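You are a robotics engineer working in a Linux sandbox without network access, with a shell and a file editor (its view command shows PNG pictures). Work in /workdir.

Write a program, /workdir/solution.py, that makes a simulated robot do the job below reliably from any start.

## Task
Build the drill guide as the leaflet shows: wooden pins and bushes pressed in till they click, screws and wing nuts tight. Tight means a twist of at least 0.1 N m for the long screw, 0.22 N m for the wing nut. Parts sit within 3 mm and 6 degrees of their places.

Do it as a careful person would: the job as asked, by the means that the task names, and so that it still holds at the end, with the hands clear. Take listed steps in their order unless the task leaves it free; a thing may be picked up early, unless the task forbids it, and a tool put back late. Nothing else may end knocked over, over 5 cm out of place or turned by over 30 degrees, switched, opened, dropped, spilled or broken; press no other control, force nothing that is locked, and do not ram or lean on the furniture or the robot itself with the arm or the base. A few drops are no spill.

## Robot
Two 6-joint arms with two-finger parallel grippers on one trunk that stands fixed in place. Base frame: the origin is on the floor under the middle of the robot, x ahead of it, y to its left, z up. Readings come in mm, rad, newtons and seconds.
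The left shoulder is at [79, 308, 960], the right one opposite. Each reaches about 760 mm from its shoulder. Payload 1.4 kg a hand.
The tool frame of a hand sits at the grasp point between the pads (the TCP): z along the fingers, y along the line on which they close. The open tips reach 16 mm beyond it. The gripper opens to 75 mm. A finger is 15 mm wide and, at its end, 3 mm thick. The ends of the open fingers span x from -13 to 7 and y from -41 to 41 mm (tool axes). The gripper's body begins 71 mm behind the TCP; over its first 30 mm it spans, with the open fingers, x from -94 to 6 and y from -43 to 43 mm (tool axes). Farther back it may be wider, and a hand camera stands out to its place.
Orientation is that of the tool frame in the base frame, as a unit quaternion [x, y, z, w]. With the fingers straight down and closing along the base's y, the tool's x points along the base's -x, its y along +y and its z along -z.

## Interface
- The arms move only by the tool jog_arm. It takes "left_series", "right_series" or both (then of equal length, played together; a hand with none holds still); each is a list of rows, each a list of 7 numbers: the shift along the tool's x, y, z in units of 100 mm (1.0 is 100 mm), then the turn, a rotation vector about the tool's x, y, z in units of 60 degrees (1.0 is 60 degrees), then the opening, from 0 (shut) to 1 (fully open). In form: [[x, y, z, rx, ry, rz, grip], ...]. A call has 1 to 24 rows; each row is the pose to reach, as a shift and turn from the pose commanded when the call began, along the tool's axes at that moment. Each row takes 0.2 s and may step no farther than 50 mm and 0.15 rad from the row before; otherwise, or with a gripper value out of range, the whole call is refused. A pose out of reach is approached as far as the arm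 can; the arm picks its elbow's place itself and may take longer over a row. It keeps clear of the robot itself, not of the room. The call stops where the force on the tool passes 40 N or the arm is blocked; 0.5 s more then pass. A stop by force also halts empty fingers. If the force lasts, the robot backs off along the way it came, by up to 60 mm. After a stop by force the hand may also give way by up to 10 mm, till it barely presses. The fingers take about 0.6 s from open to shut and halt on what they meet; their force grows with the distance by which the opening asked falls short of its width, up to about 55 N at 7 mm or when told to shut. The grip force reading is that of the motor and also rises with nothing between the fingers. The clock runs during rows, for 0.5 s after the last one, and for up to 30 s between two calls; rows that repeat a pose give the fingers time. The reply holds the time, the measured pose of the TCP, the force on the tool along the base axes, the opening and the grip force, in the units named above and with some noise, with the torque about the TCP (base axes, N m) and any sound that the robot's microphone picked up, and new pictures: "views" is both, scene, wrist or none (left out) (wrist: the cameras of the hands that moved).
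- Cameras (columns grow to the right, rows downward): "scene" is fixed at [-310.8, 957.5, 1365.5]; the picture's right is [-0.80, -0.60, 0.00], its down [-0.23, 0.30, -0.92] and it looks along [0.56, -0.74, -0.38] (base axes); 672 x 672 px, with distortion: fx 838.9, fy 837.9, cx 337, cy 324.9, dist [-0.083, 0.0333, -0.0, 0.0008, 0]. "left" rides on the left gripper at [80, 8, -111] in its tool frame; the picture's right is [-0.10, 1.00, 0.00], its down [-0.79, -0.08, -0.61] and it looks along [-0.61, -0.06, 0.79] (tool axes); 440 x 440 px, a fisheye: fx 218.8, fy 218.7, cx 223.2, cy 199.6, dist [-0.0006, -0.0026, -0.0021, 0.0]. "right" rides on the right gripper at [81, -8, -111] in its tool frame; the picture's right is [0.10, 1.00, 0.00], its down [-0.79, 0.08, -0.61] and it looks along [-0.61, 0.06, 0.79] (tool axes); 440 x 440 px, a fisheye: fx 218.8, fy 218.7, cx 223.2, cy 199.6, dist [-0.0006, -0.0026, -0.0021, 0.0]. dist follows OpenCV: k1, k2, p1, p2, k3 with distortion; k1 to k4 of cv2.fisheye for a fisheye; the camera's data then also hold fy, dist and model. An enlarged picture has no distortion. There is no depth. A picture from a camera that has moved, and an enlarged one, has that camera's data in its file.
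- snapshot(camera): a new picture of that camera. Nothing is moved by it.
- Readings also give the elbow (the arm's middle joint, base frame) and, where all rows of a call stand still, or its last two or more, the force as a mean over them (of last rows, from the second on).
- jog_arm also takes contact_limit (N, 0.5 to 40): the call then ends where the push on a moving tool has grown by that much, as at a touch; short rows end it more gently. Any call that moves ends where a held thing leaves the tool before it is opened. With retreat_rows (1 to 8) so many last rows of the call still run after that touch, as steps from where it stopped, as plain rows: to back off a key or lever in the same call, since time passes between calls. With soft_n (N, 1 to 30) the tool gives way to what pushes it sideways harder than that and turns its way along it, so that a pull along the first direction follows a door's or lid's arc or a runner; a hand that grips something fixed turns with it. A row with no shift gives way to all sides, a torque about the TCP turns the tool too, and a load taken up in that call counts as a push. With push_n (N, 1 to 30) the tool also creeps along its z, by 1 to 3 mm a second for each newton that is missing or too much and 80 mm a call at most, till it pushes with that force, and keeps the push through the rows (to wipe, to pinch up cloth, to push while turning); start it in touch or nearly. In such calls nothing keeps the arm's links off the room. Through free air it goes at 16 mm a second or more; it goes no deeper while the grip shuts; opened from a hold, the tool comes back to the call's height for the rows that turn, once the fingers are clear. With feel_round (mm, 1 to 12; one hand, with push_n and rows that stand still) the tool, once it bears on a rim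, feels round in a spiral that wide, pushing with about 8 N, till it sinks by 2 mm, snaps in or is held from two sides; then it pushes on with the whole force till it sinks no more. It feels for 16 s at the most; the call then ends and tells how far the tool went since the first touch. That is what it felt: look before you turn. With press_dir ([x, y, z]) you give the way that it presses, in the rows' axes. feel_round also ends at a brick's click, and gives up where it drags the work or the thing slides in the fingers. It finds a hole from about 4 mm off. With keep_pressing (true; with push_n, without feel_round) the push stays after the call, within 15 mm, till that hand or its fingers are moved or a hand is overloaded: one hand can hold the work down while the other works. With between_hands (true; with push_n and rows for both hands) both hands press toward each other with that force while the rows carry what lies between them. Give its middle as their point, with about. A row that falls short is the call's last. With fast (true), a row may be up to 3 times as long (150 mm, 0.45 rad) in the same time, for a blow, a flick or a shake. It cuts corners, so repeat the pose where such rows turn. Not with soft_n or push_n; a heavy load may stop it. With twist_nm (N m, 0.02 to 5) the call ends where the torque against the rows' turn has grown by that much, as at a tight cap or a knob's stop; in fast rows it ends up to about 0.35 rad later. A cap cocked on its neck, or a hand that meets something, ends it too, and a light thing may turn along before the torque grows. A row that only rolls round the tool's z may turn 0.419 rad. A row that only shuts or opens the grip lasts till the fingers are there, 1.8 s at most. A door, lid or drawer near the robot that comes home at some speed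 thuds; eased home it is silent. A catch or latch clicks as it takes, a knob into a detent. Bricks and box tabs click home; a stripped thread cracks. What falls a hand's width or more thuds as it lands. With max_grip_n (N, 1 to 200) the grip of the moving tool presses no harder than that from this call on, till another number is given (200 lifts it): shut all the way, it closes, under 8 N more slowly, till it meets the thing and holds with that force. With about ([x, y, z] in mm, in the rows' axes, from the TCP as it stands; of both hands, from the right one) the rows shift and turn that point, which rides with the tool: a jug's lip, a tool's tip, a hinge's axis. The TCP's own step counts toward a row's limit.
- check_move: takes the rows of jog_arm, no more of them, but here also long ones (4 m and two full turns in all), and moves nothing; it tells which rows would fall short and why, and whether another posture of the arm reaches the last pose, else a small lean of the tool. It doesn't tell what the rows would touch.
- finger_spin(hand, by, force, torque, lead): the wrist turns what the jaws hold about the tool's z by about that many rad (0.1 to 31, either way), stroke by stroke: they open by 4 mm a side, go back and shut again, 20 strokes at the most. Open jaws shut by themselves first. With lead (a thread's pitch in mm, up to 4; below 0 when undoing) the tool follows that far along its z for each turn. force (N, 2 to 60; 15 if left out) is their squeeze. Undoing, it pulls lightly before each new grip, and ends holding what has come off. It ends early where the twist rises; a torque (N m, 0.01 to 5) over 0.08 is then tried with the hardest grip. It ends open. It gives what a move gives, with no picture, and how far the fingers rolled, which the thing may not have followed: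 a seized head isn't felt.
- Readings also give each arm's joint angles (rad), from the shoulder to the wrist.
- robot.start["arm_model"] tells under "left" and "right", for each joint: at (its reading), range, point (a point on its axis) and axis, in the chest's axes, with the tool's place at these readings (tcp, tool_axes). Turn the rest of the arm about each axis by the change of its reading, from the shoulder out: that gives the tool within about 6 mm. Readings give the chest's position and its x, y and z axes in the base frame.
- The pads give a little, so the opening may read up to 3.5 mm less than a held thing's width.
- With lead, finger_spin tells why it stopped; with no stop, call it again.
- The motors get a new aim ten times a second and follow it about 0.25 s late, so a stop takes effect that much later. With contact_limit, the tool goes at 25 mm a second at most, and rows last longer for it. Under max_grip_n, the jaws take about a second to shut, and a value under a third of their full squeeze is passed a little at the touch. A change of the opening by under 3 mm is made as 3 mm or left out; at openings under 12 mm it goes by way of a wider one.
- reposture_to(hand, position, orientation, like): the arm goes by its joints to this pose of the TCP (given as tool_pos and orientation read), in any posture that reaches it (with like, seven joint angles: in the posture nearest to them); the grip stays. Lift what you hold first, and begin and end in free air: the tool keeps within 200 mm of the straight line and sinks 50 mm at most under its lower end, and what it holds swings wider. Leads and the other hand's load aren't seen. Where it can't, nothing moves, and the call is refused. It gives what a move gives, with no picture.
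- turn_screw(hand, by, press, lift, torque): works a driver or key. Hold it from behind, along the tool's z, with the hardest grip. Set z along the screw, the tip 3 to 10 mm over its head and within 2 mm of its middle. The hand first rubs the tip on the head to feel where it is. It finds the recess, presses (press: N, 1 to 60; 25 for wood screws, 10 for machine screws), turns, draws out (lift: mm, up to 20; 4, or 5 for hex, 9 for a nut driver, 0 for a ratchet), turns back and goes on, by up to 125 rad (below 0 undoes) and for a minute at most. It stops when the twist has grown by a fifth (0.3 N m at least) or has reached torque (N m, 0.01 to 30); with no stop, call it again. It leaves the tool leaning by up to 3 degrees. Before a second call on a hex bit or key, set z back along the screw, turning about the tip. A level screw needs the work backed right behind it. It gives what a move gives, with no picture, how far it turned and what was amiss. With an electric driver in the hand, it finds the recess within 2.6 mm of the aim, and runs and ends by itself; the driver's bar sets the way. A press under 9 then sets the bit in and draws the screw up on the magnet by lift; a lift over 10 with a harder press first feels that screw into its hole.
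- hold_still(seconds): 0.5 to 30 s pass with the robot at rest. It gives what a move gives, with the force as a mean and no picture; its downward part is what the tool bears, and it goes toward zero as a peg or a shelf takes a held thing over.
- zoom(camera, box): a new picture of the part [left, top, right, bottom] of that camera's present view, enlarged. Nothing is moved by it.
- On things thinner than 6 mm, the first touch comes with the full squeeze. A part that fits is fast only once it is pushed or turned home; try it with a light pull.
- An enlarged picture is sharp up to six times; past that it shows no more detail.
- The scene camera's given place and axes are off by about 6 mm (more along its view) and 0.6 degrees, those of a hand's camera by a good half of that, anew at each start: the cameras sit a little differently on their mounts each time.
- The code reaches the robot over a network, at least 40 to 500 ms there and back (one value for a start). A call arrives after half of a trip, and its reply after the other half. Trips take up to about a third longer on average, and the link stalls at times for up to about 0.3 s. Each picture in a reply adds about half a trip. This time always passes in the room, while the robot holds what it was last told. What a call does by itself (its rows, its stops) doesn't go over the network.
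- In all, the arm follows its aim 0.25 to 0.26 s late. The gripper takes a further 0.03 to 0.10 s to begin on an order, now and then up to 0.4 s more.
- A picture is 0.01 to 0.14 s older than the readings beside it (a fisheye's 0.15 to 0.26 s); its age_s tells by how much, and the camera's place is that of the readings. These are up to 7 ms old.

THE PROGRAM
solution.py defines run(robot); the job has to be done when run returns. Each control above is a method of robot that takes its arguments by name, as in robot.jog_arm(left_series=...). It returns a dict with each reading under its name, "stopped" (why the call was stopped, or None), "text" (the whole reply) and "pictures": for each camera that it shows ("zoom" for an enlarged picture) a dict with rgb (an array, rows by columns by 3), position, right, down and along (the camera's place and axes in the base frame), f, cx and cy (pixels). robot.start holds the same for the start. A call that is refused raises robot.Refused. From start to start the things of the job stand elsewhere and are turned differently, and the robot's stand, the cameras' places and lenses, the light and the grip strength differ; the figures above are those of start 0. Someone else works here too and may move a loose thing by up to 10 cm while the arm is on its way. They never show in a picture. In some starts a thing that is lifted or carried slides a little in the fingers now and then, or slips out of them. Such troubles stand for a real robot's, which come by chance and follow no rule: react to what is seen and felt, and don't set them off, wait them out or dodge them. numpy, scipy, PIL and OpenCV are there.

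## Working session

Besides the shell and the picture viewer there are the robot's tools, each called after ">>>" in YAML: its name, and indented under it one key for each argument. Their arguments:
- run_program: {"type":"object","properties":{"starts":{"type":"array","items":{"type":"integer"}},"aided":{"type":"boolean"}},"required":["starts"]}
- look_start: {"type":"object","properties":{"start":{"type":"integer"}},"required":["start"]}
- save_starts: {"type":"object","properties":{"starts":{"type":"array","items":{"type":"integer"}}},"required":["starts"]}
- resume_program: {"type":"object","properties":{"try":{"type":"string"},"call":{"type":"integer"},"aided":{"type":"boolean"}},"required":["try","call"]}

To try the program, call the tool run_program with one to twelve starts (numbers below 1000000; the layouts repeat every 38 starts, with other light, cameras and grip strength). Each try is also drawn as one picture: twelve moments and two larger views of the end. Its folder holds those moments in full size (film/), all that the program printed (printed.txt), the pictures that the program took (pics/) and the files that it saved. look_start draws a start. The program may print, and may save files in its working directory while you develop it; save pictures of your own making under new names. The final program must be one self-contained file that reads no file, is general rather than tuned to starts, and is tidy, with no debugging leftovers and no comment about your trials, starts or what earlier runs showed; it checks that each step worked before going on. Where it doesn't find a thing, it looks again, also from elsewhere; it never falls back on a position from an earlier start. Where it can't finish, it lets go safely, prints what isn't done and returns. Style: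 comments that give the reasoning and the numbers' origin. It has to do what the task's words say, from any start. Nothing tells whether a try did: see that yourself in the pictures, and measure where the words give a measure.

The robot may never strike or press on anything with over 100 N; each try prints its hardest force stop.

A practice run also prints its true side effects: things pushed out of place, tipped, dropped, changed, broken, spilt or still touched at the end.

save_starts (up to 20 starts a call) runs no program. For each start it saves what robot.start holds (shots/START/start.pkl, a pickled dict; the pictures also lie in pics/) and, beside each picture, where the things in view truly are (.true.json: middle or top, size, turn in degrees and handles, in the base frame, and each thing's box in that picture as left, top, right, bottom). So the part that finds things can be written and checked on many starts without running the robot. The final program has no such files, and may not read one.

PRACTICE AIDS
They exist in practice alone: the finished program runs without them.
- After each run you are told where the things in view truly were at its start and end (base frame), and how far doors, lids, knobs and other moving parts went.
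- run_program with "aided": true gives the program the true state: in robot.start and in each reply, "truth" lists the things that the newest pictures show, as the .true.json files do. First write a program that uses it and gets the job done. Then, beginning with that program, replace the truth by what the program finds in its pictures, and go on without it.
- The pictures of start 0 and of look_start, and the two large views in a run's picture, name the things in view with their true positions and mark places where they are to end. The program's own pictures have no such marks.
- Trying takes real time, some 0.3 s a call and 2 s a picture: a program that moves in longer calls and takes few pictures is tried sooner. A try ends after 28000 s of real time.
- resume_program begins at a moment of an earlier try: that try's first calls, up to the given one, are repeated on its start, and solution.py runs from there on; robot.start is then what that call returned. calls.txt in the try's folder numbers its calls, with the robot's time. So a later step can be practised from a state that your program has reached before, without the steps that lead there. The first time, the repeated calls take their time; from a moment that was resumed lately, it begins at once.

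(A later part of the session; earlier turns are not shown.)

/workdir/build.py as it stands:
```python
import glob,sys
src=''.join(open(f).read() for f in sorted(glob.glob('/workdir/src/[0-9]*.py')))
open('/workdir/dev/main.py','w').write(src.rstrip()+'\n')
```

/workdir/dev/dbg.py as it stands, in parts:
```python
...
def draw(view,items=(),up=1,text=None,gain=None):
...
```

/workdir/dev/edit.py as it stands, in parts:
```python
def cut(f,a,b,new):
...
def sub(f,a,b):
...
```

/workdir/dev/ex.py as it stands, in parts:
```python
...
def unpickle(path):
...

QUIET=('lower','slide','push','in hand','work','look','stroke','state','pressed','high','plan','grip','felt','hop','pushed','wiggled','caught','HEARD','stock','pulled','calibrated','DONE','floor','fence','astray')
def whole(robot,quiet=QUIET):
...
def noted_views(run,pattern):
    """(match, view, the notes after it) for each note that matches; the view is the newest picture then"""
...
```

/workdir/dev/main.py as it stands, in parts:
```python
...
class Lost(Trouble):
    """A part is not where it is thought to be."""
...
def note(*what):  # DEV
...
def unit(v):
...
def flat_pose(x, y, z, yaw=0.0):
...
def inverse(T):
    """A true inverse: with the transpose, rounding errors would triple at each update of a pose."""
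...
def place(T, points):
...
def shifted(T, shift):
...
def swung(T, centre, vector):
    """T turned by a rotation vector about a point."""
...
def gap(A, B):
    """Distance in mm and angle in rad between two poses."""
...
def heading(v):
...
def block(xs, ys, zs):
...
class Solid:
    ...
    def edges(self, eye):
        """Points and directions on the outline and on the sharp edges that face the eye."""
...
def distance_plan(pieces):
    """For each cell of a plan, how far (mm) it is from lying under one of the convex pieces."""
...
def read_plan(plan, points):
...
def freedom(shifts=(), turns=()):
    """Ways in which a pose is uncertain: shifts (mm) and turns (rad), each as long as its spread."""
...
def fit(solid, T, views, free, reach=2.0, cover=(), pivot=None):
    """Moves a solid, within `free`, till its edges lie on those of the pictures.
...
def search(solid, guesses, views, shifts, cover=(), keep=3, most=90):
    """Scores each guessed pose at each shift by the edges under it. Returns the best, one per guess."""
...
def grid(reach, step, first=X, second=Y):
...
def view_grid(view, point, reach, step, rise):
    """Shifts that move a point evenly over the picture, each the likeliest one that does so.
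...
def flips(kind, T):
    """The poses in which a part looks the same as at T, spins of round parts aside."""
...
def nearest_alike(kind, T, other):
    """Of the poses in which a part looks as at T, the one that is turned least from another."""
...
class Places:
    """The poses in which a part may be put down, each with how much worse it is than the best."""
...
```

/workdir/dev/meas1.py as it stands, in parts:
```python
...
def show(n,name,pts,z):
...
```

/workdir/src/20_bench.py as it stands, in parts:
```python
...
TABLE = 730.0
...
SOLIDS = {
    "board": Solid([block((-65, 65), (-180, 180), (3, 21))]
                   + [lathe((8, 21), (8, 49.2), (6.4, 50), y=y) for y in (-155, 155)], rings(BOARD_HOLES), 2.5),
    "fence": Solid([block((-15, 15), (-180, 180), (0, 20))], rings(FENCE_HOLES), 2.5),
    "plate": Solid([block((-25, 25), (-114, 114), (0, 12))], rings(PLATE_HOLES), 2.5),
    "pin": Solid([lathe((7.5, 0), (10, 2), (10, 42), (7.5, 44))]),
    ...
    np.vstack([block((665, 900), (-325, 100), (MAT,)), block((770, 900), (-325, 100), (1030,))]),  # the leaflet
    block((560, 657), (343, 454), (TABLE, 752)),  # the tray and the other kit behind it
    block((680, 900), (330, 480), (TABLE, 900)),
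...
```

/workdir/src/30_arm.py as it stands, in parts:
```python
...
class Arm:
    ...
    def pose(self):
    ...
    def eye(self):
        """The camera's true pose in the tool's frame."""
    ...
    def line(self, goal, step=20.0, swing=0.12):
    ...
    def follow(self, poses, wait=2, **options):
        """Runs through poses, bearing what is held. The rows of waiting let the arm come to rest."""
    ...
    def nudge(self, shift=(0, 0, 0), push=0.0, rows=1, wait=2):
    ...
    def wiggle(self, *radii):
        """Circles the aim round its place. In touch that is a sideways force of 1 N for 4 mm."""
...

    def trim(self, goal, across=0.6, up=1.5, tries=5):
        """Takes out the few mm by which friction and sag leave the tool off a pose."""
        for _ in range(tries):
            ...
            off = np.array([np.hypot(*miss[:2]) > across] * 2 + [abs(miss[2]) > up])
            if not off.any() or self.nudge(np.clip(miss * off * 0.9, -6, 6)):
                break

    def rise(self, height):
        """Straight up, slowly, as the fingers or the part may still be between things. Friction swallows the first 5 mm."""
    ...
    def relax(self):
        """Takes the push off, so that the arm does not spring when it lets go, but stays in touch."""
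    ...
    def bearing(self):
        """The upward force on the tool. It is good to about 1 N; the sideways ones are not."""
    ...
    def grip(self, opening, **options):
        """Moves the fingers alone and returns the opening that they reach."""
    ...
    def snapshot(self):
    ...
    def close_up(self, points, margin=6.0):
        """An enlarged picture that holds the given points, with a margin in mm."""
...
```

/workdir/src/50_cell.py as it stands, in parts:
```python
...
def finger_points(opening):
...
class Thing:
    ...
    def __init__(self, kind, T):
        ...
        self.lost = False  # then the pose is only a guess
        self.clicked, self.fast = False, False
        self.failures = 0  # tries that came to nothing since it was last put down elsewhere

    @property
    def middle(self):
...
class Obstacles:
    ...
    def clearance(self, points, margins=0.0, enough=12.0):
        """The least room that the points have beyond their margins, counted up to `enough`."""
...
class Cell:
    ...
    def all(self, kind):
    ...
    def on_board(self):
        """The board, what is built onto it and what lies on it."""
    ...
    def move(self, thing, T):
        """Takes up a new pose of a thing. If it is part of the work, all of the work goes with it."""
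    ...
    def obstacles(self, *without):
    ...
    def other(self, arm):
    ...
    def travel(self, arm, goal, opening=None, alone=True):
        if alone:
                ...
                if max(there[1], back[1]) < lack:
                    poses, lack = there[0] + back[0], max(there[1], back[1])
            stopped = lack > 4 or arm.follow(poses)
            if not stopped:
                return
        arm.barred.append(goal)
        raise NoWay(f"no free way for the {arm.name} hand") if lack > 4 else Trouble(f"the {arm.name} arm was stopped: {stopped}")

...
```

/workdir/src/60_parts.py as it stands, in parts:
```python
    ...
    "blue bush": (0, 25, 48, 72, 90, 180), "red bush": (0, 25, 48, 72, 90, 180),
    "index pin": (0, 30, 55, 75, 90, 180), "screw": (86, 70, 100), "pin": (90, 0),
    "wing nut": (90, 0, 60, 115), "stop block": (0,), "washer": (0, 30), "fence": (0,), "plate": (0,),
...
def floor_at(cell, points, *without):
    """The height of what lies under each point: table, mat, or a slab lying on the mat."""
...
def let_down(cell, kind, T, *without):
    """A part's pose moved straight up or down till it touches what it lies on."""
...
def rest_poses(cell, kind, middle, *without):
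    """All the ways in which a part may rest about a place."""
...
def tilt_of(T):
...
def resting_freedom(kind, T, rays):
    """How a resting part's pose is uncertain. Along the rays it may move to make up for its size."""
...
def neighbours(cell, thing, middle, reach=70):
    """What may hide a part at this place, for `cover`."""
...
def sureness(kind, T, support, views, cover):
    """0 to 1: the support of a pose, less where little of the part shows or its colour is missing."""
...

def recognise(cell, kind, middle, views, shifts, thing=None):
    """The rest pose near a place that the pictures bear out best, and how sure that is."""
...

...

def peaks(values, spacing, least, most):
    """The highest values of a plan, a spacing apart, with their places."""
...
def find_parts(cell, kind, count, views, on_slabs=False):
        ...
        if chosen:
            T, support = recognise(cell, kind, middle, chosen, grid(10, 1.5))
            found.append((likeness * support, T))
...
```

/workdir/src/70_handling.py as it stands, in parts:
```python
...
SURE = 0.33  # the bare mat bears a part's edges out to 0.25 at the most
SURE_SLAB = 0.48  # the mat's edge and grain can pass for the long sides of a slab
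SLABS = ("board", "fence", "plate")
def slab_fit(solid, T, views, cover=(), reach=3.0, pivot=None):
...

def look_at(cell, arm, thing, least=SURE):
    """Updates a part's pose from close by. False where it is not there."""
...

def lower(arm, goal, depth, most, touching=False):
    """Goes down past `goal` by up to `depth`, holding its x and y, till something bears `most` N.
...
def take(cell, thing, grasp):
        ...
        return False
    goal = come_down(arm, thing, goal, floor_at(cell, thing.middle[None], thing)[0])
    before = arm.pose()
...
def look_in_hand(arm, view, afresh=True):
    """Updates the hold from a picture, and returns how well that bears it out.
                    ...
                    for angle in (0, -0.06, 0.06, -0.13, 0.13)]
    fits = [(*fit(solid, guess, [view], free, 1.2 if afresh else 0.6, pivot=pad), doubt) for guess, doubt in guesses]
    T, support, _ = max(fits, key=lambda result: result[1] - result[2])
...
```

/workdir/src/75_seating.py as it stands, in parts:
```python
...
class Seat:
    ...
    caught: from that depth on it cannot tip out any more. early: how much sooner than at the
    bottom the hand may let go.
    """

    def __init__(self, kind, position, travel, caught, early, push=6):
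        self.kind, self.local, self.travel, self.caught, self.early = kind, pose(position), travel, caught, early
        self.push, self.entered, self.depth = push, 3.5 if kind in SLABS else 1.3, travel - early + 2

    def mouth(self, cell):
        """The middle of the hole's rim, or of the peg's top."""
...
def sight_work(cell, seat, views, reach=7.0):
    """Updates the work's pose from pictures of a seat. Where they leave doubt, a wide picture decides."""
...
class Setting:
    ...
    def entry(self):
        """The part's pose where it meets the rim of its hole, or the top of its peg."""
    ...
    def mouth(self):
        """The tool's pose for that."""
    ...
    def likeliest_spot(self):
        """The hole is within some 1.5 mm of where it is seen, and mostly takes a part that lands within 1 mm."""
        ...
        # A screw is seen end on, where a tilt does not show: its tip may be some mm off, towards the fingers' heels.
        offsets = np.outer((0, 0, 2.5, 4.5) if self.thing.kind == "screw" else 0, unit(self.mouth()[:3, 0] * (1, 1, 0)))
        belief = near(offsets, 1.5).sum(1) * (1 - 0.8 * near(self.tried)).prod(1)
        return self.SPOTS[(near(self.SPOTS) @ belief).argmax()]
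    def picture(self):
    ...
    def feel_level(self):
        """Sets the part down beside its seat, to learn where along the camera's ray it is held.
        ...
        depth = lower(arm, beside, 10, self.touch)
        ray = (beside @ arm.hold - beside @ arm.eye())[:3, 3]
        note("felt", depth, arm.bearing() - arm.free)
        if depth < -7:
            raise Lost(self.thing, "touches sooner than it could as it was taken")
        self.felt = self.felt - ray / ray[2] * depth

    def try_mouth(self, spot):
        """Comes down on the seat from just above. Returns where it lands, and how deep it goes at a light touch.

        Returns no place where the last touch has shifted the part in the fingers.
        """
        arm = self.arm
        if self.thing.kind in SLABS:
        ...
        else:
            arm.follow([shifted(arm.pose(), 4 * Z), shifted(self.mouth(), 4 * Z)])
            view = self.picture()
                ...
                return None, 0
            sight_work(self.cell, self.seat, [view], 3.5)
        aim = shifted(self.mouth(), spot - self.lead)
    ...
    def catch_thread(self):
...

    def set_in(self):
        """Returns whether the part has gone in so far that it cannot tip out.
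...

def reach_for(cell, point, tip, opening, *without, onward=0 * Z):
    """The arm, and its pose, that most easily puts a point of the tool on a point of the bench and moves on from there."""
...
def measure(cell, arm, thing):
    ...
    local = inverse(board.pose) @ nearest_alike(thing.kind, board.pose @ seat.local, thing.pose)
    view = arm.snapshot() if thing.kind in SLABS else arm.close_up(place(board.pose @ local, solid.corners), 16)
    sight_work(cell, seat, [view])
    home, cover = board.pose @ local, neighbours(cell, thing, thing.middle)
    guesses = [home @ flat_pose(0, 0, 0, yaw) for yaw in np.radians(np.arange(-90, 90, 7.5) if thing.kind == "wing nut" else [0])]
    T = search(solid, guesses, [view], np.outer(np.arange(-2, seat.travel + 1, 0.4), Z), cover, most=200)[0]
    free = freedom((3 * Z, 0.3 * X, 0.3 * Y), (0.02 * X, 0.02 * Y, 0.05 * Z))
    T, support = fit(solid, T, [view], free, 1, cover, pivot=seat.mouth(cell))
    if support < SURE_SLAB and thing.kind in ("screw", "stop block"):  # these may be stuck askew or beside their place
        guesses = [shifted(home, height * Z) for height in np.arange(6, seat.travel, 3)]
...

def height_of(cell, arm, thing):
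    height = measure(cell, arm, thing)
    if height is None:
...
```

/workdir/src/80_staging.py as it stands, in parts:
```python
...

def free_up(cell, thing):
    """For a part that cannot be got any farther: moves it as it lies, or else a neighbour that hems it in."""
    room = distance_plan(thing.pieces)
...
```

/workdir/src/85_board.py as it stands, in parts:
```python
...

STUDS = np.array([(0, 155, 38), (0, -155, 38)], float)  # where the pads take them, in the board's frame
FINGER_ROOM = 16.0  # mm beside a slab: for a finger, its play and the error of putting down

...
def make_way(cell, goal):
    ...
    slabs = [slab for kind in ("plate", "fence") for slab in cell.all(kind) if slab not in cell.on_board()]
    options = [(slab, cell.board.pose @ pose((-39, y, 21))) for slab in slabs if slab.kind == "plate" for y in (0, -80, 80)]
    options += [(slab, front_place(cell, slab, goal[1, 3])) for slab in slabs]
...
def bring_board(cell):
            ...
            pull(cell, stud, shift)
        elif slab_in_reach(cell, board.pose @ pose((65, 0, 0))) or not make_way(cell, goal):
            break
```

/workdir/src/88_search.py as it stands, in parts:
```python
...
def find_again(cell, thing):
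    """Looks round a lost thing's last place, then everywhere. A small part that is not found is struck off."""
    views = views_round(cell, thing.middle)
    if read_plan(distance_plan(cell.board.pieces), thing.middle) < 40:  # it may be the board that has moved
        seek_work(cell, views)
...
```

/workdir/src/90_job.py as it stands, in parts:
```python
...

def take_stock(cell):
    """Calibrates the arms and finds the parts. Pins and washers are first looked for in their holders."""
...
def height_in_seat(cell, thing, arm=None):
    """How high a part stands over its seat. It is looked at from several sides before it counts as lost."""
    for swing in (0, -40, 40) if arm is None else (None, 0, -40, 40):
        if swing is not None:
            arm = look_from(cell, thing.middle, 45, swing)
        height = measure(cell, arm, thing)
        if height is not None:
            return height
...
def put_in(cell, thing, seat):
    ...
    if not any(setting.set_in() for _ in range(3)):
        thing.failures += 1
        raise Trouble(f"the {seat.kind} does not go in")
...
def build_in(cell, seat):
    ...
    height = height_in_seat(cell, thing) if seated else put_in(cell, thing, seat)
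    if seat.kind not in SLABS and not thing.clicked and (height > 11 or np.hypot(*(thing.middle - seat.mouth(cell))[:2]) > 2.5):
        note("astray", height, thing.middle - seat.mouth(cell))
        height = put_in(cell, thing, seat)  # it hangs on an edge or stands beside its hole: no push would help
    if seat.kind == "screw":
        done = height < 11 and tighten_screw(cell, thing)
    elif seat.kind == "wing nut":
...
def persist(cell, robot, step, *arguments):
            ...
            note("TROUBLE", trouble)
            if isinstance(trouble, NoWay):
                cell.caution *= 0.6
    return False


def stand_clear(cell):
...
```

View /tmp/m.png

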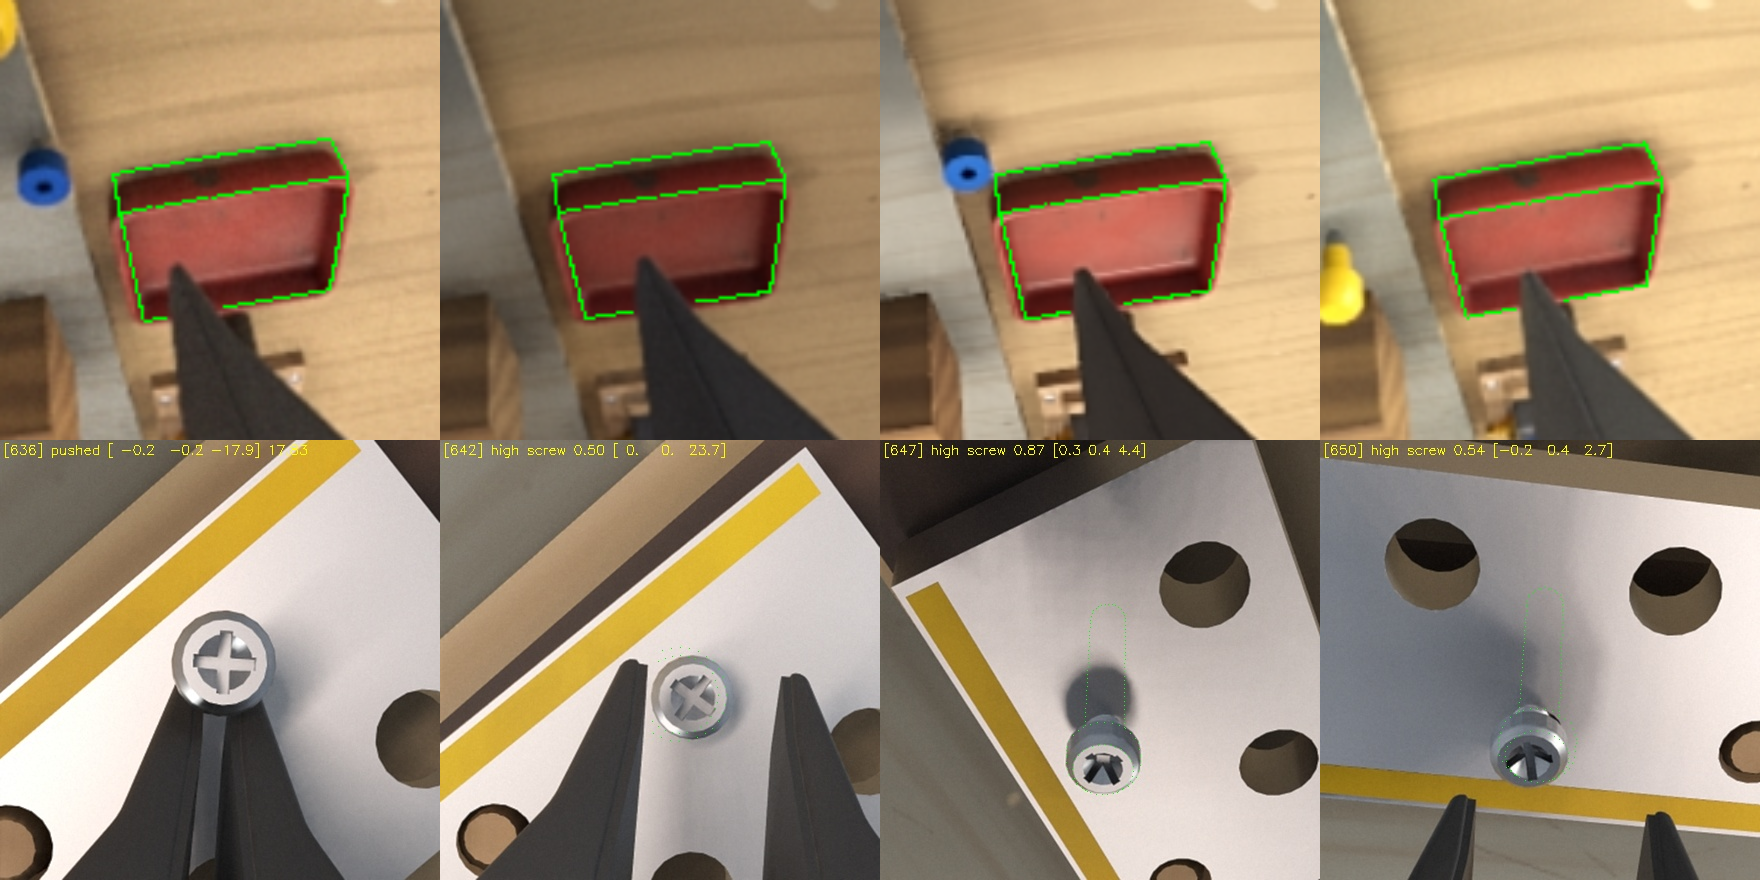

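```bash
cd /workdir; cat dev/edit.py; cat > /tmp/e1.py <<'E'
import sys; sys.path.insert(0,'/workdir/dev')
from edit import *
sub('20_bench.py','block((560, 657), (343, 454), (TABLE, 752))','block((570, 650), (351, 447), (TABLE, 752))')

# ---- arm
sub('30_arm.py','''    def trim(self, goal, across=0.6, up=1.5, tries=5):
        """Takes out the few mm by which friction and sag leave the tool off a pose."""''','''    def trim(self, goal, across=0.6, up=1.5, tries=5, most=np.inf):
        """Takes out the few mm by which friction and sag leave the tool off a pose, unless it bears over `most` N."""''')
sub('30_arm.py','if not off.any() or self.nudge(','if not off.any() or self.bearing() > most or self.nudge(')

# ---- cell
sub('50_cell.py','''        self.clicked, self.fast = False, False
''','''        self.clicked, self.fast = False, False
        self.seems_higher = 0.0  # mm, as the hand that last looked at it judges heights
''')
sub('50_cell.py','''                    poses, lack = there[0] + back[0], max(there[1], back[1])
''','''                    poses, lack = there[0] + back[0], max(there[1], back[1])
                if min(lack, there[1]) > 4:  # hemmed in where it stands: the way out is up
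                    arm.rise(30)
                    continue
''')

# ---- recognising
sub('60_parts.py','"screw": (86, 70, 100)','"screw": (86, 70, 52, 100)')
cut('60_parts.py','def recognise(','def peaks(','''def trust_in_floor(ray):
    """How much of a part's range is told by what it rests on: all along a ray that falls by 37 degrees, none at 15.

    Along so flat a ray, the 3 mm by which the hand's height may be off would be 12 mm of range.
    """
    return np.clip((-ray[2] - 0.25) / 0.35, 0, 1)


def recognise(cell, kind, middle, views, shifts, thing=None):
    """The rest pose near a place that the pictures bear out best, how sure that is, and how much higher it seems."""
    solid, cover = SOLIDS[kind], neighbours(cell, thing, middle)
    others, ray = cell.obstacles(thing), unit(sum(unit(middle - view.eye) for view in views))
    trust = trust_in_floor(ray)

    def refined(T):
        # A part's size in a picture is a poor guide to its range (3 % are 4 mm): what it rests on tells that.
        T, support = fit(solid, T, views, resting_freedom(kind, T, [ray, 2 * (1 - trust) * Z]), 2, cover)
        if 0.5 < tilt_of(T) < 12:  # nothing rests at so slight a tilt
            return refined(let_down(cell, kind, swung(T, place(T, solid.middle), np.cross(T[:3, 2], Z)), thing))
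        height = (T - let_down(cell, kind, T, thing))[2, 3]
        rests = shifted(T, -height * (trust * ray / ray[2] + (1 - trust) * Z))
        points = place(rests, solid.skin)
        # The camera's place is good to some 3 mm, so the part may seem that far inside something, or off it.
        inside = max(-others.clearance(points) - 3, 0)
        along = (points - place(rests, solid.middle)) @ unit(T[:3, 2] * (1, 1, 0))
        unpropped = max(others.clearance(points[side * along > -1]) for side in (1, -1)) > 3.5
        balanced = kind == "wing nut" and abs(T[2, 1]) < 0.15 and tilt_of(T) > 75  # level wings are rare
        doubt = 0.08 * inside + 0.12 * unpropped + 0.03 * max(abs(height) / max(-ray[2], 0.6) - 6, 0) + 0.04 * balanced
        return rests, sureness(kind, T, support, views, cover) - doubt, (1 - trust) * height

    guesses = search(solid, rest_poses(cell, kind, middle, thing), views, shifts, cover, keep=12)
    if thing:
        guesses += search(solid, [let_down(cell, kind, thing.pose, thing)], views, shifts, cover)
    return max(map(refined, guesses), key=lambda result: result[1])


''')
sub('60_parts.py','T, support = recognise(cell, kind, middle, chosen','T, support, _ = recognise(cell, kind, middle, chosen')

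# ---- handling
cut('70_handling.py','def look_at(','def lower(','''def sight_slab(cell, slab, view, least):
    """Updates a slab's pose from a picture. False where that bears out less than `least` of its edges."""
    cover = neighbours(cell, slab, slab.middle)

    def best(lengthwise, yaws, shifts):
        guesses = [slab.pose @ flat_pose(0, y, 0, yaw) for y in lengthwise for yaw in np.radians(yaws)]
        return slab_fit(slab.solid, search(slab.solid, guesses, [view], shifts, cover, most=200)[0], [view], cover)

    T, support = best([0], (-3, -1.5, 0, 1.5, 3), grid(10, 1.5))
    if support < 0.72:  # moved along its length, a slab still shows its long sides, and the plate most of its holes
        far = best(range(-96, 97, 32), range(-8, 9, 2), grid(22, 2))
        T, support = far if far[1] > support + 0.08 else (T, support)
    note("look", slab.kind, (view, slab.solid, T), support, place(T, slab.solid.middle) - slab.middle, np.degrees(heading(T[:3, 0])))
    if support > least:
        cell.move(slab, T)
    return support > least


def look_at(cell, arm, thing, least=SURE):
    """Updates a part's pose from close by. False where it is not there."""
    thing.seems_higher = 0.0
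    if thing.kind in SLABS:
        view = arm.snapshot()
        found = sight_slab(cell, thing, view, SURE_SLAB)
        for rider in cell.on_board():  # the plate may creep on the board while that is drawn along
            if rider.kind == "plate" and rider is not thing and not rider.seat:
                sight_slab(cell, rider, view, 0.6)
        return found
    if thing.seat:
        return measure(cell, arm, thing) is not None
    view = arm.close_up(place(thing.pose, thing.solid.corners), 12)
    T, support, higher = recognise(cell, thing.kind, thing.middle, [view], view_grid(view, thing.middle, 9, 0.8, 0.55), thing)
    note("look", thing.kind, (view, thing.solid, shifted(T, higher * Z)), support, place(T, thing.solid.middle) - thing.middle, tilt_of(T), higher)
    if support > least:
        thing.pose, thing.seems_higher = nearest_alike(thing.kind, T, thing.pose), higher
    return support > least


def come_down(arm, thing, goal, floor):
    """Lowers the open hand to a grasp. Returns that grasp as it turns out, or None where a finger lands on something.

    Where a pad has to meet the part very low, the part is thin or it has been missed, it feels for the
    floor. If that is lower than was thought, the part is that much farther along the ray it was seen on.
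    """
    ray, arm.free = unit(thing.middle - (arm.pose() @ arm.eye())[:3, 3]), arm.bearing()
    arm.follow(arm.line(shifted(goal, 4 * Z), 6))
    arm.trim(shifted(goal, 4 * Z), up=4.5, most=arm.free + 4.5)
    if arm.bearing() > arm.free + 4.5:
        return None
    room = place(goal, finger_points(arm.opening))[:, 2].min() - floor
    low = place(goal, 12 * Z)[2] - abs(goal[2, 1]) * arm.opening - floor < 6.5 or thing.kind == "screw" and room < 4
    feel = low or thing.kind == "washer" or thing.failures and room < 9 and thing.kind not in SLABS
    error = lower(arm, goal, room + 8 if feel else 0, 1.8) - room
    if arm.bearing() - arm.free < 1.8:
        arm.trim(goal, 1.5, 1.8)
        return goal
    note("floor", error, room)
    if error + room < -7:
        return None
    if error > -6:
        goal = shifted(goal, -error * (Z + trust_in_floor(ray) * ray / ray[2] * (1, 1, 0)))
    level = arm.pose()[2, 3] - goal[2, 3] + 0.7 if low else max(arm.pose()[2, 3] - goal[2, 3], 0)
    if np.hypot(*(goal - arm.pose())[:2, 3]) > 2 or not low:  # leaning fingers also skid forward as they touch
        arm.relax()
        arm.trim(shifted(goal, level * Z), 1.5, 1.5 if low else 1.0, 3 if low else 5, most=arm.free + 4.5)
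        if low:
            lower(arm, shifted(goal, level * Z), 3, 1.8, touching=True)
    return goal


''')
cut('70_handling.py','    goal = come_down(arm, thing, goal, floor_at','        thing.failures += 1','''    goal = come_down(arm, thing, shifted(goal, thing.seems_higher * Z), floor_at(cell, thing.middle[None], thing)[0] + thing.seems_higher)
    before = arm.pose()
    # Shut in two steps, the fingers do not flick away a part that they have caught badly.
    width = 0 if goal is None else arm.grip(grasp.width - 6)
    if arm.opening and width > grasp.width - 4:
        width = arm.grip(0)
    note("grip", width, grasp.width, goal is not None and (inverse(goal) @ before)[:3, 3], (inverse(before) @ arm.pose())[:3, 3])
    if not grasp.width - 4 < width < grasp.width + 1.3:  # the pads give by up to 3.5 mm
''')
sub('70_handling.py','''    fits = [(*fit(solid, guess, [view], free, 1.2 if afresh''','''    elif arm.held.kind == "screw" and abs(T[:3, 2] @ unit(pad - view.eye)) < 0.9:
        # Held by its head, it swings between the pads at a touch of its tip.
        pad = place(T, Z * place(inverse(T), place(view.tool, 14 * Z))[2])
        guesses += [(swung(T, pad, closing * angle), 0.02 + 0.1 * abs(angle)) for angle in np.linspace(-0.3, 0.3, 16)]
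    fits = [(*fit(solid, guess, [view], free, 1.2 if afresh''')

# ---- seating
sub('75_seating.py','''    bottom the hand may let go.
    """
''','''    bottom the hand may let go. push: the force (N) with which it is set in.
    """
''')
sub('75_seating.py','''        self.push, self.entered, self.depth = push, 3.5 if kind in SLABS else 1.3, travel - early + 2
''','''        self.push, self.depth = push, travel - early + 2
        self.entered = 3.5 if kind in SLABS + ("screw",) else 1.3  # a shallower touch is beside the hole
        self.past_rims = 14.5 if kind == "screw" else caught  # a screw meets the fence 12 mm down
''')
sub('75_seating.py','''        offsets = np.outer((0, 0, 2.5, 4.5) if self.thing.kind == "screw" else 0, unit(self.mouth()[:3, 0] * (1, 1, 0)))
''','''        # A slab's long sides do not show how it is held along its length.
        offsets = {"screw": (0, 0, 2.5, 4.5), "fence": (0, 0, 2.5, -2.5), "plate": (0, 0, 2.5, -2.5)}.get(self.thing.kind, 0)
        offsets = np.outer(offsets, unit(self.mouth()[:3, 0] * (1, 1, 0)))
''')
sub('75_seating.py','''        ray = (beside @ arm.hold - beside @ arm.eye())[:3, 3]
        note("felt", depth, arm.bearing() - arm.free)
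        if depth < -7:
            raise Lost(self.thing, "touches sooner than it could as it was taken")
        self.felt = self.felt - ray / ray[2] * depth
''','''        note("felt", depth, arm.bearing() - arm.free)
        if depth < -7:
            raise Lost(self.thing, "touches sooner than it could as it was taken")
        self.take_up(depth)

    def take_up(self, depth):
        """Allows for a touch that has come so much lower than it should."""
        ray = (self.entry() - self.mouth() @ self.arm.eye())[:3, 3]
        self.felt = self.felt - ray / ray[2] * depth
        self.tried = self.tried + ray / ray[2] * depth * (1, 1, 0)
''')
cut('75_seating.py','            arm.follow([shifted(arm.pose(), 4 * Z), shifted(self.mouth(), 4 * Z)])','            sight_work(self.cell, self.seat, [view], 3.5)','''            for lift in (4, 0):
                hold = arm.hold
                arm.follow([shifted(arm.pose(), lift * Z), shifted(self.mouth(), 4 * Z)])
                view = self.picture()
                if look_in_hand(arm, view, afresh=False) < 0.65 * self.support:
                    return None, 0
                if gap(hold, arm.hold)[1] < 0.03:  # else it has swung in the fingers, and is set upright again
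                    break
''')
cut('75_seating.py','    def set_in(self):','def reach_for(','''    def push_in(self, hole):
        """Returns how deep a push gets the part: not at all if it skids off. The push alone bends the arm aside by 4 mm."""
        depth = lower(self.arm, hole, self.seat.depth, self.seat.push, touching=True)
        note("pushed", (self.arm.pose() - hole)[:3, 3], depth, (self.picture(),))
        return depth if np.hypot(*(self.arm.pose() - hole)[:2, 3]) < 8 else 0

    def set_in(self):
        """Returns whether the part has gone in so far that it cannot tip out.

        The arm is too soft to slide a part to its hole (it sticks, then jumps), so each try
        comes from above.
        """
        seat = self.seat
        if seat.kind not in SLABS:
            self.feel_level()
        for attempt in range(6):
            hole, depth = self.try_mouth(self.likeliest_spot() if attempt else np.zeros(3))
            if hole is None:
                break
            if seat.kind == "wing nut":
                if self.catch_thread():
                    return True
                continue
            if seat.kind == "stop block" and 6 < depth < seat.caught:
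                hole, depth = self.pass_fence(hole)
            if depth > seat.entered:
                depth = self.push_in(hole)
            if seat.entered < depth < seat.past_rims:
                self.arm.wiggle(5, 9)
                depth = self.push_in(hole)
            if depth > seat.caught:
                return True
            if seat.kind in SLABS:  # it has come down on the pins, which tells what feel_level tells of the others
                self.take_up(0.6 * np.clip(depth, -4, 4))
        self.arm.rise(12)
        return False


''')
sub('75_seating.py','''    view = arm.snapshot() if thing.kind in SLABS else arm.close_up(place(board.pose @ local, solid.corners), 16)
''','''    shown = place(board.pose @ local, solid.corners) + Z * seat.travel * (thing.kind == "screw")
    view = arm.snapshot() if thing.kind in SLABS else arm.close_up(shown, 16)
''')
sub('75_seating.py','''    T = search(solid, guesses, [view], np.outer(np.arange(-2, seat.travel + 1, 0.4), Z), cover, most=200)[0]
    free = freedom((3 * Z, 0.3 * X, 0.3 * Y), (0.02 * X, 0.02 * Y, 0.05 * Z))
    T, support = fit(solid, T, [view], free, 1, cover, pivot=seat.mouth(cell))
''','''    guesses = search(solid, guesses, [view], np.outer(np.arange(-2, seat.travel + 1, 0.4), Z), cover, keep=1, most=200)
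    if thing.kind == "screw" and not thing.fast:  # stuck on the fence's rim, it leans as far as the plate's hole lets it
        leaning = [swung(shifted(home, 26 * Z), seat.mouth(cell) - 6 * Z, tilt) for tilt in grid(0.04, 0.035)]
        guesses += search(solid, leaning, [view], np.outer(np.arange(-8, 4, 0.4), Z), cover, keep=1, most=200)
    free = freedom((3 * Z, 0.3 * X, 0.3 * Y), (0.02 * X, 0.02 * Y, 0.05 * Z))
    T, support = max((fit(solid, guess, [view], free, 1, cover, pivot=seat.mouth(cell)) for guess in guesses), key=lambda result: result[1])
''')

# ---- turning
sub('78_turning.py','''    height_of(cell, arm, thing)
    axis = thing.seat.mouth(cell)''','''    if height_of(cell, arm, thing) > 11:  # on its thread it stands 5 mm high
        return False
    axis = thing.seat.mouth(cell)''')

# ---- staging and board
sub('80_staging.py','''            free_up(cell, thing)
            step''','''            (part_slabs if thing.kind in SLABS else free_up)(cell, thing)
            step''')
sub('85_board.py','STUDS = np.array([(0, 155, 38), (0, -155, 38)], float)  # where the pads take them, in the board\'s frame',
 'STUDS = np.array([(0, 155, 43), (0, -155, 43)], float)  # where the pads take them: the tips stay over a riding plate')
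sub('85_board.py','''        elif slab_in_reach(cell, board.pose @ pose((65, 0, 0))) or not make_way(cell, goal):
            break
''','''        elif slab_in_reach(cell, board.pose @ pose((65, 0, 0))) or not make_way(cell, goal):
            break


def part_slabs(cell, slab):
    """Makes room for the fingers beside a slab that no hand gets at."""
    board, plate = cell.board, cell.all("plate")[0]

    def touches(other):
        return other is not slab and read_plan(distance_plan(other.pieces), place(slab.pose, slab.solid.skin)).min() < FINGER_ROOM - 3

    free_up(cell, slab)
    if slab in cell.on_board():
        return
    if touches(board):  # the board is pushed off it, and drawn back as far as leaves room
        clear_away(cell, place(board.pose @ pose(30 * X), board.solid.corners))
        for stud in STUDS:
            pull(cell, stud, 24 * X)
        bring_board(cell)
    elif touches(plate) and not plate.seat:
        move_to(cell, plate, Places(cell, plate, [T for place_on in RIDING for T in flips("plate", board.pose @ place_on)]))
''')
sub('85_board.py','''FINGER_ROOM = 16.0''','''RIDING = [pose((-39, y, 21)) for y in (0, -80, 80)]  # places for the plate on the board, before the pins
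FINGER_ROOM = 16.0''')
sub('85_board.py','''[(slab, cell.board.pose @ pose((-39, y, 21))) for slab in slabs if slab.kind == "plate" for y in (0, -80, 80)]''','''[(slab, cell.board.pose @ local) for slab in slabs if slab.kind == "plate" for local in RIDING]''')

# ---- search and job
sub('88_search.py','''    views = views_round(cell, thing.middle)
    if read_plan''','''    thing.seat, views = None, views_round(cell, thing.middle)
    if read_plan''')
sub('90_job.py','''    """How high a part stands over its seat. It is looked at from several sides before it counts as lost."""
    for swing in (0, -40, 40) if arm is None else (None, 0, -40, 40):''','''    """How high a part stands over its seat. It is looked at from several sides before it counts as lost.

    The arm that has set it in looks first, unless it sees it from straight above, where height does not show.
    """
    at_hand = arm and unit(thing.middle - (arm.pose() @ arm.eye())[:3, 3])[2] > -0.96
    for swing in (None, 0, -40, 40) if at_hand else (0, -40, 40):''')
cut('90_job.py','    if seat.kind not in SLABS and not thing.clicked and (height > 11','    if seat.kind == "screw":\n        done','''
    def astray(height):
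        """It hangs on an edge or stands beside its hole: no push would help."""
        return height > 11 or np.hypot(*(thing.middle - seat.mouth(cell))[:2]) > 2.5

    if seat.kind not in SLABS and not thing.clicked and astray(height):
        height = height_in_seat(cell, thing)
        note("astray", height, thing.middle - seat.mouth(cell))
        if astray(height):
            height = put_in(cell, thing, seat)
''')
E
python /tmp/e1.py && python build.py && sed -n 1,200p src/85_board.py | tail -45
```

```text
def cut(f,a,b,new):
    f='/workdir/src/'+f; s=open(f).read(); i=s.index(a); j=s.index(b,i) if b else len(s); open(f,'w').write(s[:i]+new+s[j:])
def sub(f,a,b):
    f='/workdir/src/'+f; s=open(f).read(); assert s.count(a)==1,(f,a,s.count(a)); open(f,'w').write(s.replace(a,b))
def slab_in_reach(cell, T):
    """A slab is gripped across, so the hand cannot lean forward to reach it: 510 mm ahead is the limit."""
    return T[0, 3] - np.mean([arm.base()[0] for arm in cell.arms]) < 510


def bring_board(cell):
    """Draws the board to where the hands can work on it, or as far as the fence lying before it needs.

    While the fence's seat is in reach, fence and plate are left lying: built in, they are out of the way.
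    """
    board, goal = cell.board, work_place(cell)
    if beyond_reach(cell, board.pose) < max(beyond_reach(cell, goal), 0) + 20:
        return
    way = np.vstack([place(T, board.solid.corners) for T in (board.pose, goal)])
    cell.lane = [np.vstack([way, place(goal, board.solid.corners) * (0, 1, 1) + X * MAT_X[0]])]
    for _ in range(24):
        if np.linalg.norm(place(board.pose, STUDS) - place(goal, STUDS), axis=1).max() < 14:
            break
        clear_away(cell, np.vstack([place(T, board.solid.corners) for T in (board.pose, goal)]))
        stud, shift = max(((stud, free_pull(cell, stud, goal)) for stud in STUDS), key=lambda pair: np.linalg.norm(pair[1]))
        if np.linalg.norm(shift) > 7:
            pull(cell, stud, shift)
        elif slab_in_reach(cell, board.pose @ pose((65, 0, 0))) or not make_way(cell, goal):
            break


def part_slabs(cell, slab):
    """Makes room for the fingers beside a slab that no hand gets at."""
    board, plate = cell.board, cell.all("plate")[0]

    def touches(other):
        return other is not slab and read_plan(distance_plan(other.pieces), place(slab.pose, slab.solid.skin)).min() < FINGER_ROOM - 3

    free_up(cell, slab)
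    if slab in cell.on_board():
        return
    if touches(board):  # the board is pushed off it, and drawn back as far as leaves room
        clear_away(cell, place(board.pose @ pose(30 * X), board.solid.corners))
        for stud in STUDS:
            pull(cell, stud, 24 * X)
        bring_board(cell)
    elif touches(plate) and not plate.seat:
        move_to(cell, plate, Places(cell, plate, [T for place_on in RIDING for T in flips("plate", board.pose @ place_on)]))
```

```bash
cd /workdir; cat > /tmp/e2.py <<'E'
import sys; sys.path.insert(0,'/workdir/dev')
from edit import *
sub('85_board.py','    if touches(board):  # the board','    if touches(board) and slab.middle[0] < board.middle[0]:  # the board')
sub('85_board.py','[T for place_on in RIDING for T in flips("plate", board.pose @ place_on)]','[T for local in RIDING for T in flips("plate", board.pose @ local)]')
sub('90_job.py','''def take_stock(cell):''','''PATIENCE = 8000  # s, some two and a half times what the job takes; after that a step is not begun anew


def take_stock(cell):''')
sub('90_job.py','''            if isinstance(trouble, NoWay):
                cell.caution *= 0.6
''','''            if isinstance(trouble, NoWay):
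                cell.caution *= 0.6
            if cell.left.latest["time"] > PATIENCE:
                break
''')
E
python /tmp/e2.py; python build.py; sed -i "s/'floor','fence','astray')/'floor','fence','astray','slab guesses','seek')/" dev/ex.py
cat > /tmp/t2.py <<'E'
import sys; sys.path.insert(0,'/workdir/dev')
from ex import *
ims=[]
def test(run,state,kind,cases):
    cell,out=noted_views(run,r'look %s .* #(%s)$'%(kind,'|'.join(map(str,cases))))
    cell2=unpickle(f'/workdir/runs/{run}/{state}.pk')['cell']
    for (m,lv,after) in out:
        v=lv(); mid=np.array(cases[int(m.group(1))],float)
        thing=min([t for t in cell2.things if t.kind==kind and not t.seat],key=lambda t:np.linalg.norm(t.middle-mid)); thing.pose=shifted(thing.pose,mid-thing.middle)
        t0=time.time(); T,s,h=recognise(cell2,kind,mid,[v],view_grid(v,mid,9,0.8,0.55),thing)
        print(run,m.group(1),'ray %.2f'%unit(mid-v.eye)[2],'sup %.2f'%s,place(T,thing.solid.middle)-mid,'tilt %.0f'%tilt_of(T),'higher %.1f'%h,'%.1fs'%(time.time()-t0))
        ims.append(cv2.resize(draw(v,[(thing.solid,shifted(T,h*Z),(0,255,0))],text=m.group(1)),(330,330)))
test('081_start41','s4','screw',{120:(431.7,-23.8,768.2),123:(432.4,-23.1,768.5),124:(430,-25,768.5),131:(575,-324,747.2),132:(577.5,-321.5,747.4),134:(575,-323,747.4),136:(576.9,-322.1,747.7)})
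test('081_start2','s11','blue bush',{396:(553.7,375.9,741.4),397:(558,378,739),400:(558,378,739),405:(558,378,739)})
test('081_start16','s3','screw',{103:(421,-48,773),107:(420,-52,773)})
test('081_start14','s3','screw',{83:(466.5,125.2,746.6),84:(468,126,746.8)})
while len(ims)%5: ims.append(0*ims[0])
cv2.imwrite('/tmp/m.png',np.vstack([np.hstack(ims[i:i+5]) for i in range(0,len(ims),5)])[...,::-1])
E
OMP_NUM_THREADS=1 python /tmp/t2.py
```

```text
081_start41 120 ray -0.26 sup 0.64 [-1.9  0.2  0.1] tilt 85 higher -3.7 0.6s
081_start41 123 ray -0.30 sup 0.75 [-3.5 -1.1 -0.2] tilt 85 higher -2.3 0.6s
081_start41 124 ray -0.25 sup 0.83 [ 3.   4.1 -0. ] tilt 85 higher -3.5 0.6s
081_start41 131 ray -0.88 sup 0.63 [2.5 2.5 0.2] tilt 83 higher -0.0 0.6s
081_start41 132 ray -0.31 sup 0.76 [-4.  -2.5 -0.6] tilt 85 higher -4.3 0.6s
081_start41 134 ray -0.24 sup 0.74 [ 0.5  0.7 -0.6] tilt 85 higher -6.4 0.6s
081_start41 136 ray -0.32 sup 0.77 [-3.1 -2.2 -0.9] tilt 85 higher -4.2 0.6s
081_start2 396 ray -0.47 sup 0.96 [ 6.5 -0.  -2.9] tilt 74 higher 0.0 0.3s
081_start2 397 ray -0.35 sup 0.96 [ 1.3 -0.6 -0.5] tilt 73 higher -0.4 0.3s
081_start2 400 ray -0.22 sup 0.94 [ 2.3 -2.6 -0.5] tilt 74 higher -0.4 0.3s
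081_start2 405 ray -0.76 sup 0.92 [ 3.8 -2.3 -0.5] tilt 74 higher 0.0 0.3s
081_start16 103 ray -0.86 sup 0.42 [ 2.1 10.5 -4.5] tilt 84 higher 0.0 0.6s
081_start16 107 ray -0.84 sup 0.44 [-1.3  9.   5.9] tilt 49 higher 0.0 0.6s
081_start14 83 ray -0.52 sup 0.42 [-9.9 -0.5  0.1] tilt 87 higher -0.2 0.6s
081_start14 84 ray -0.56 sup 0.42 [ 2.6  0.  -0.2] tilt 85 higher -0.0 0.6s
```

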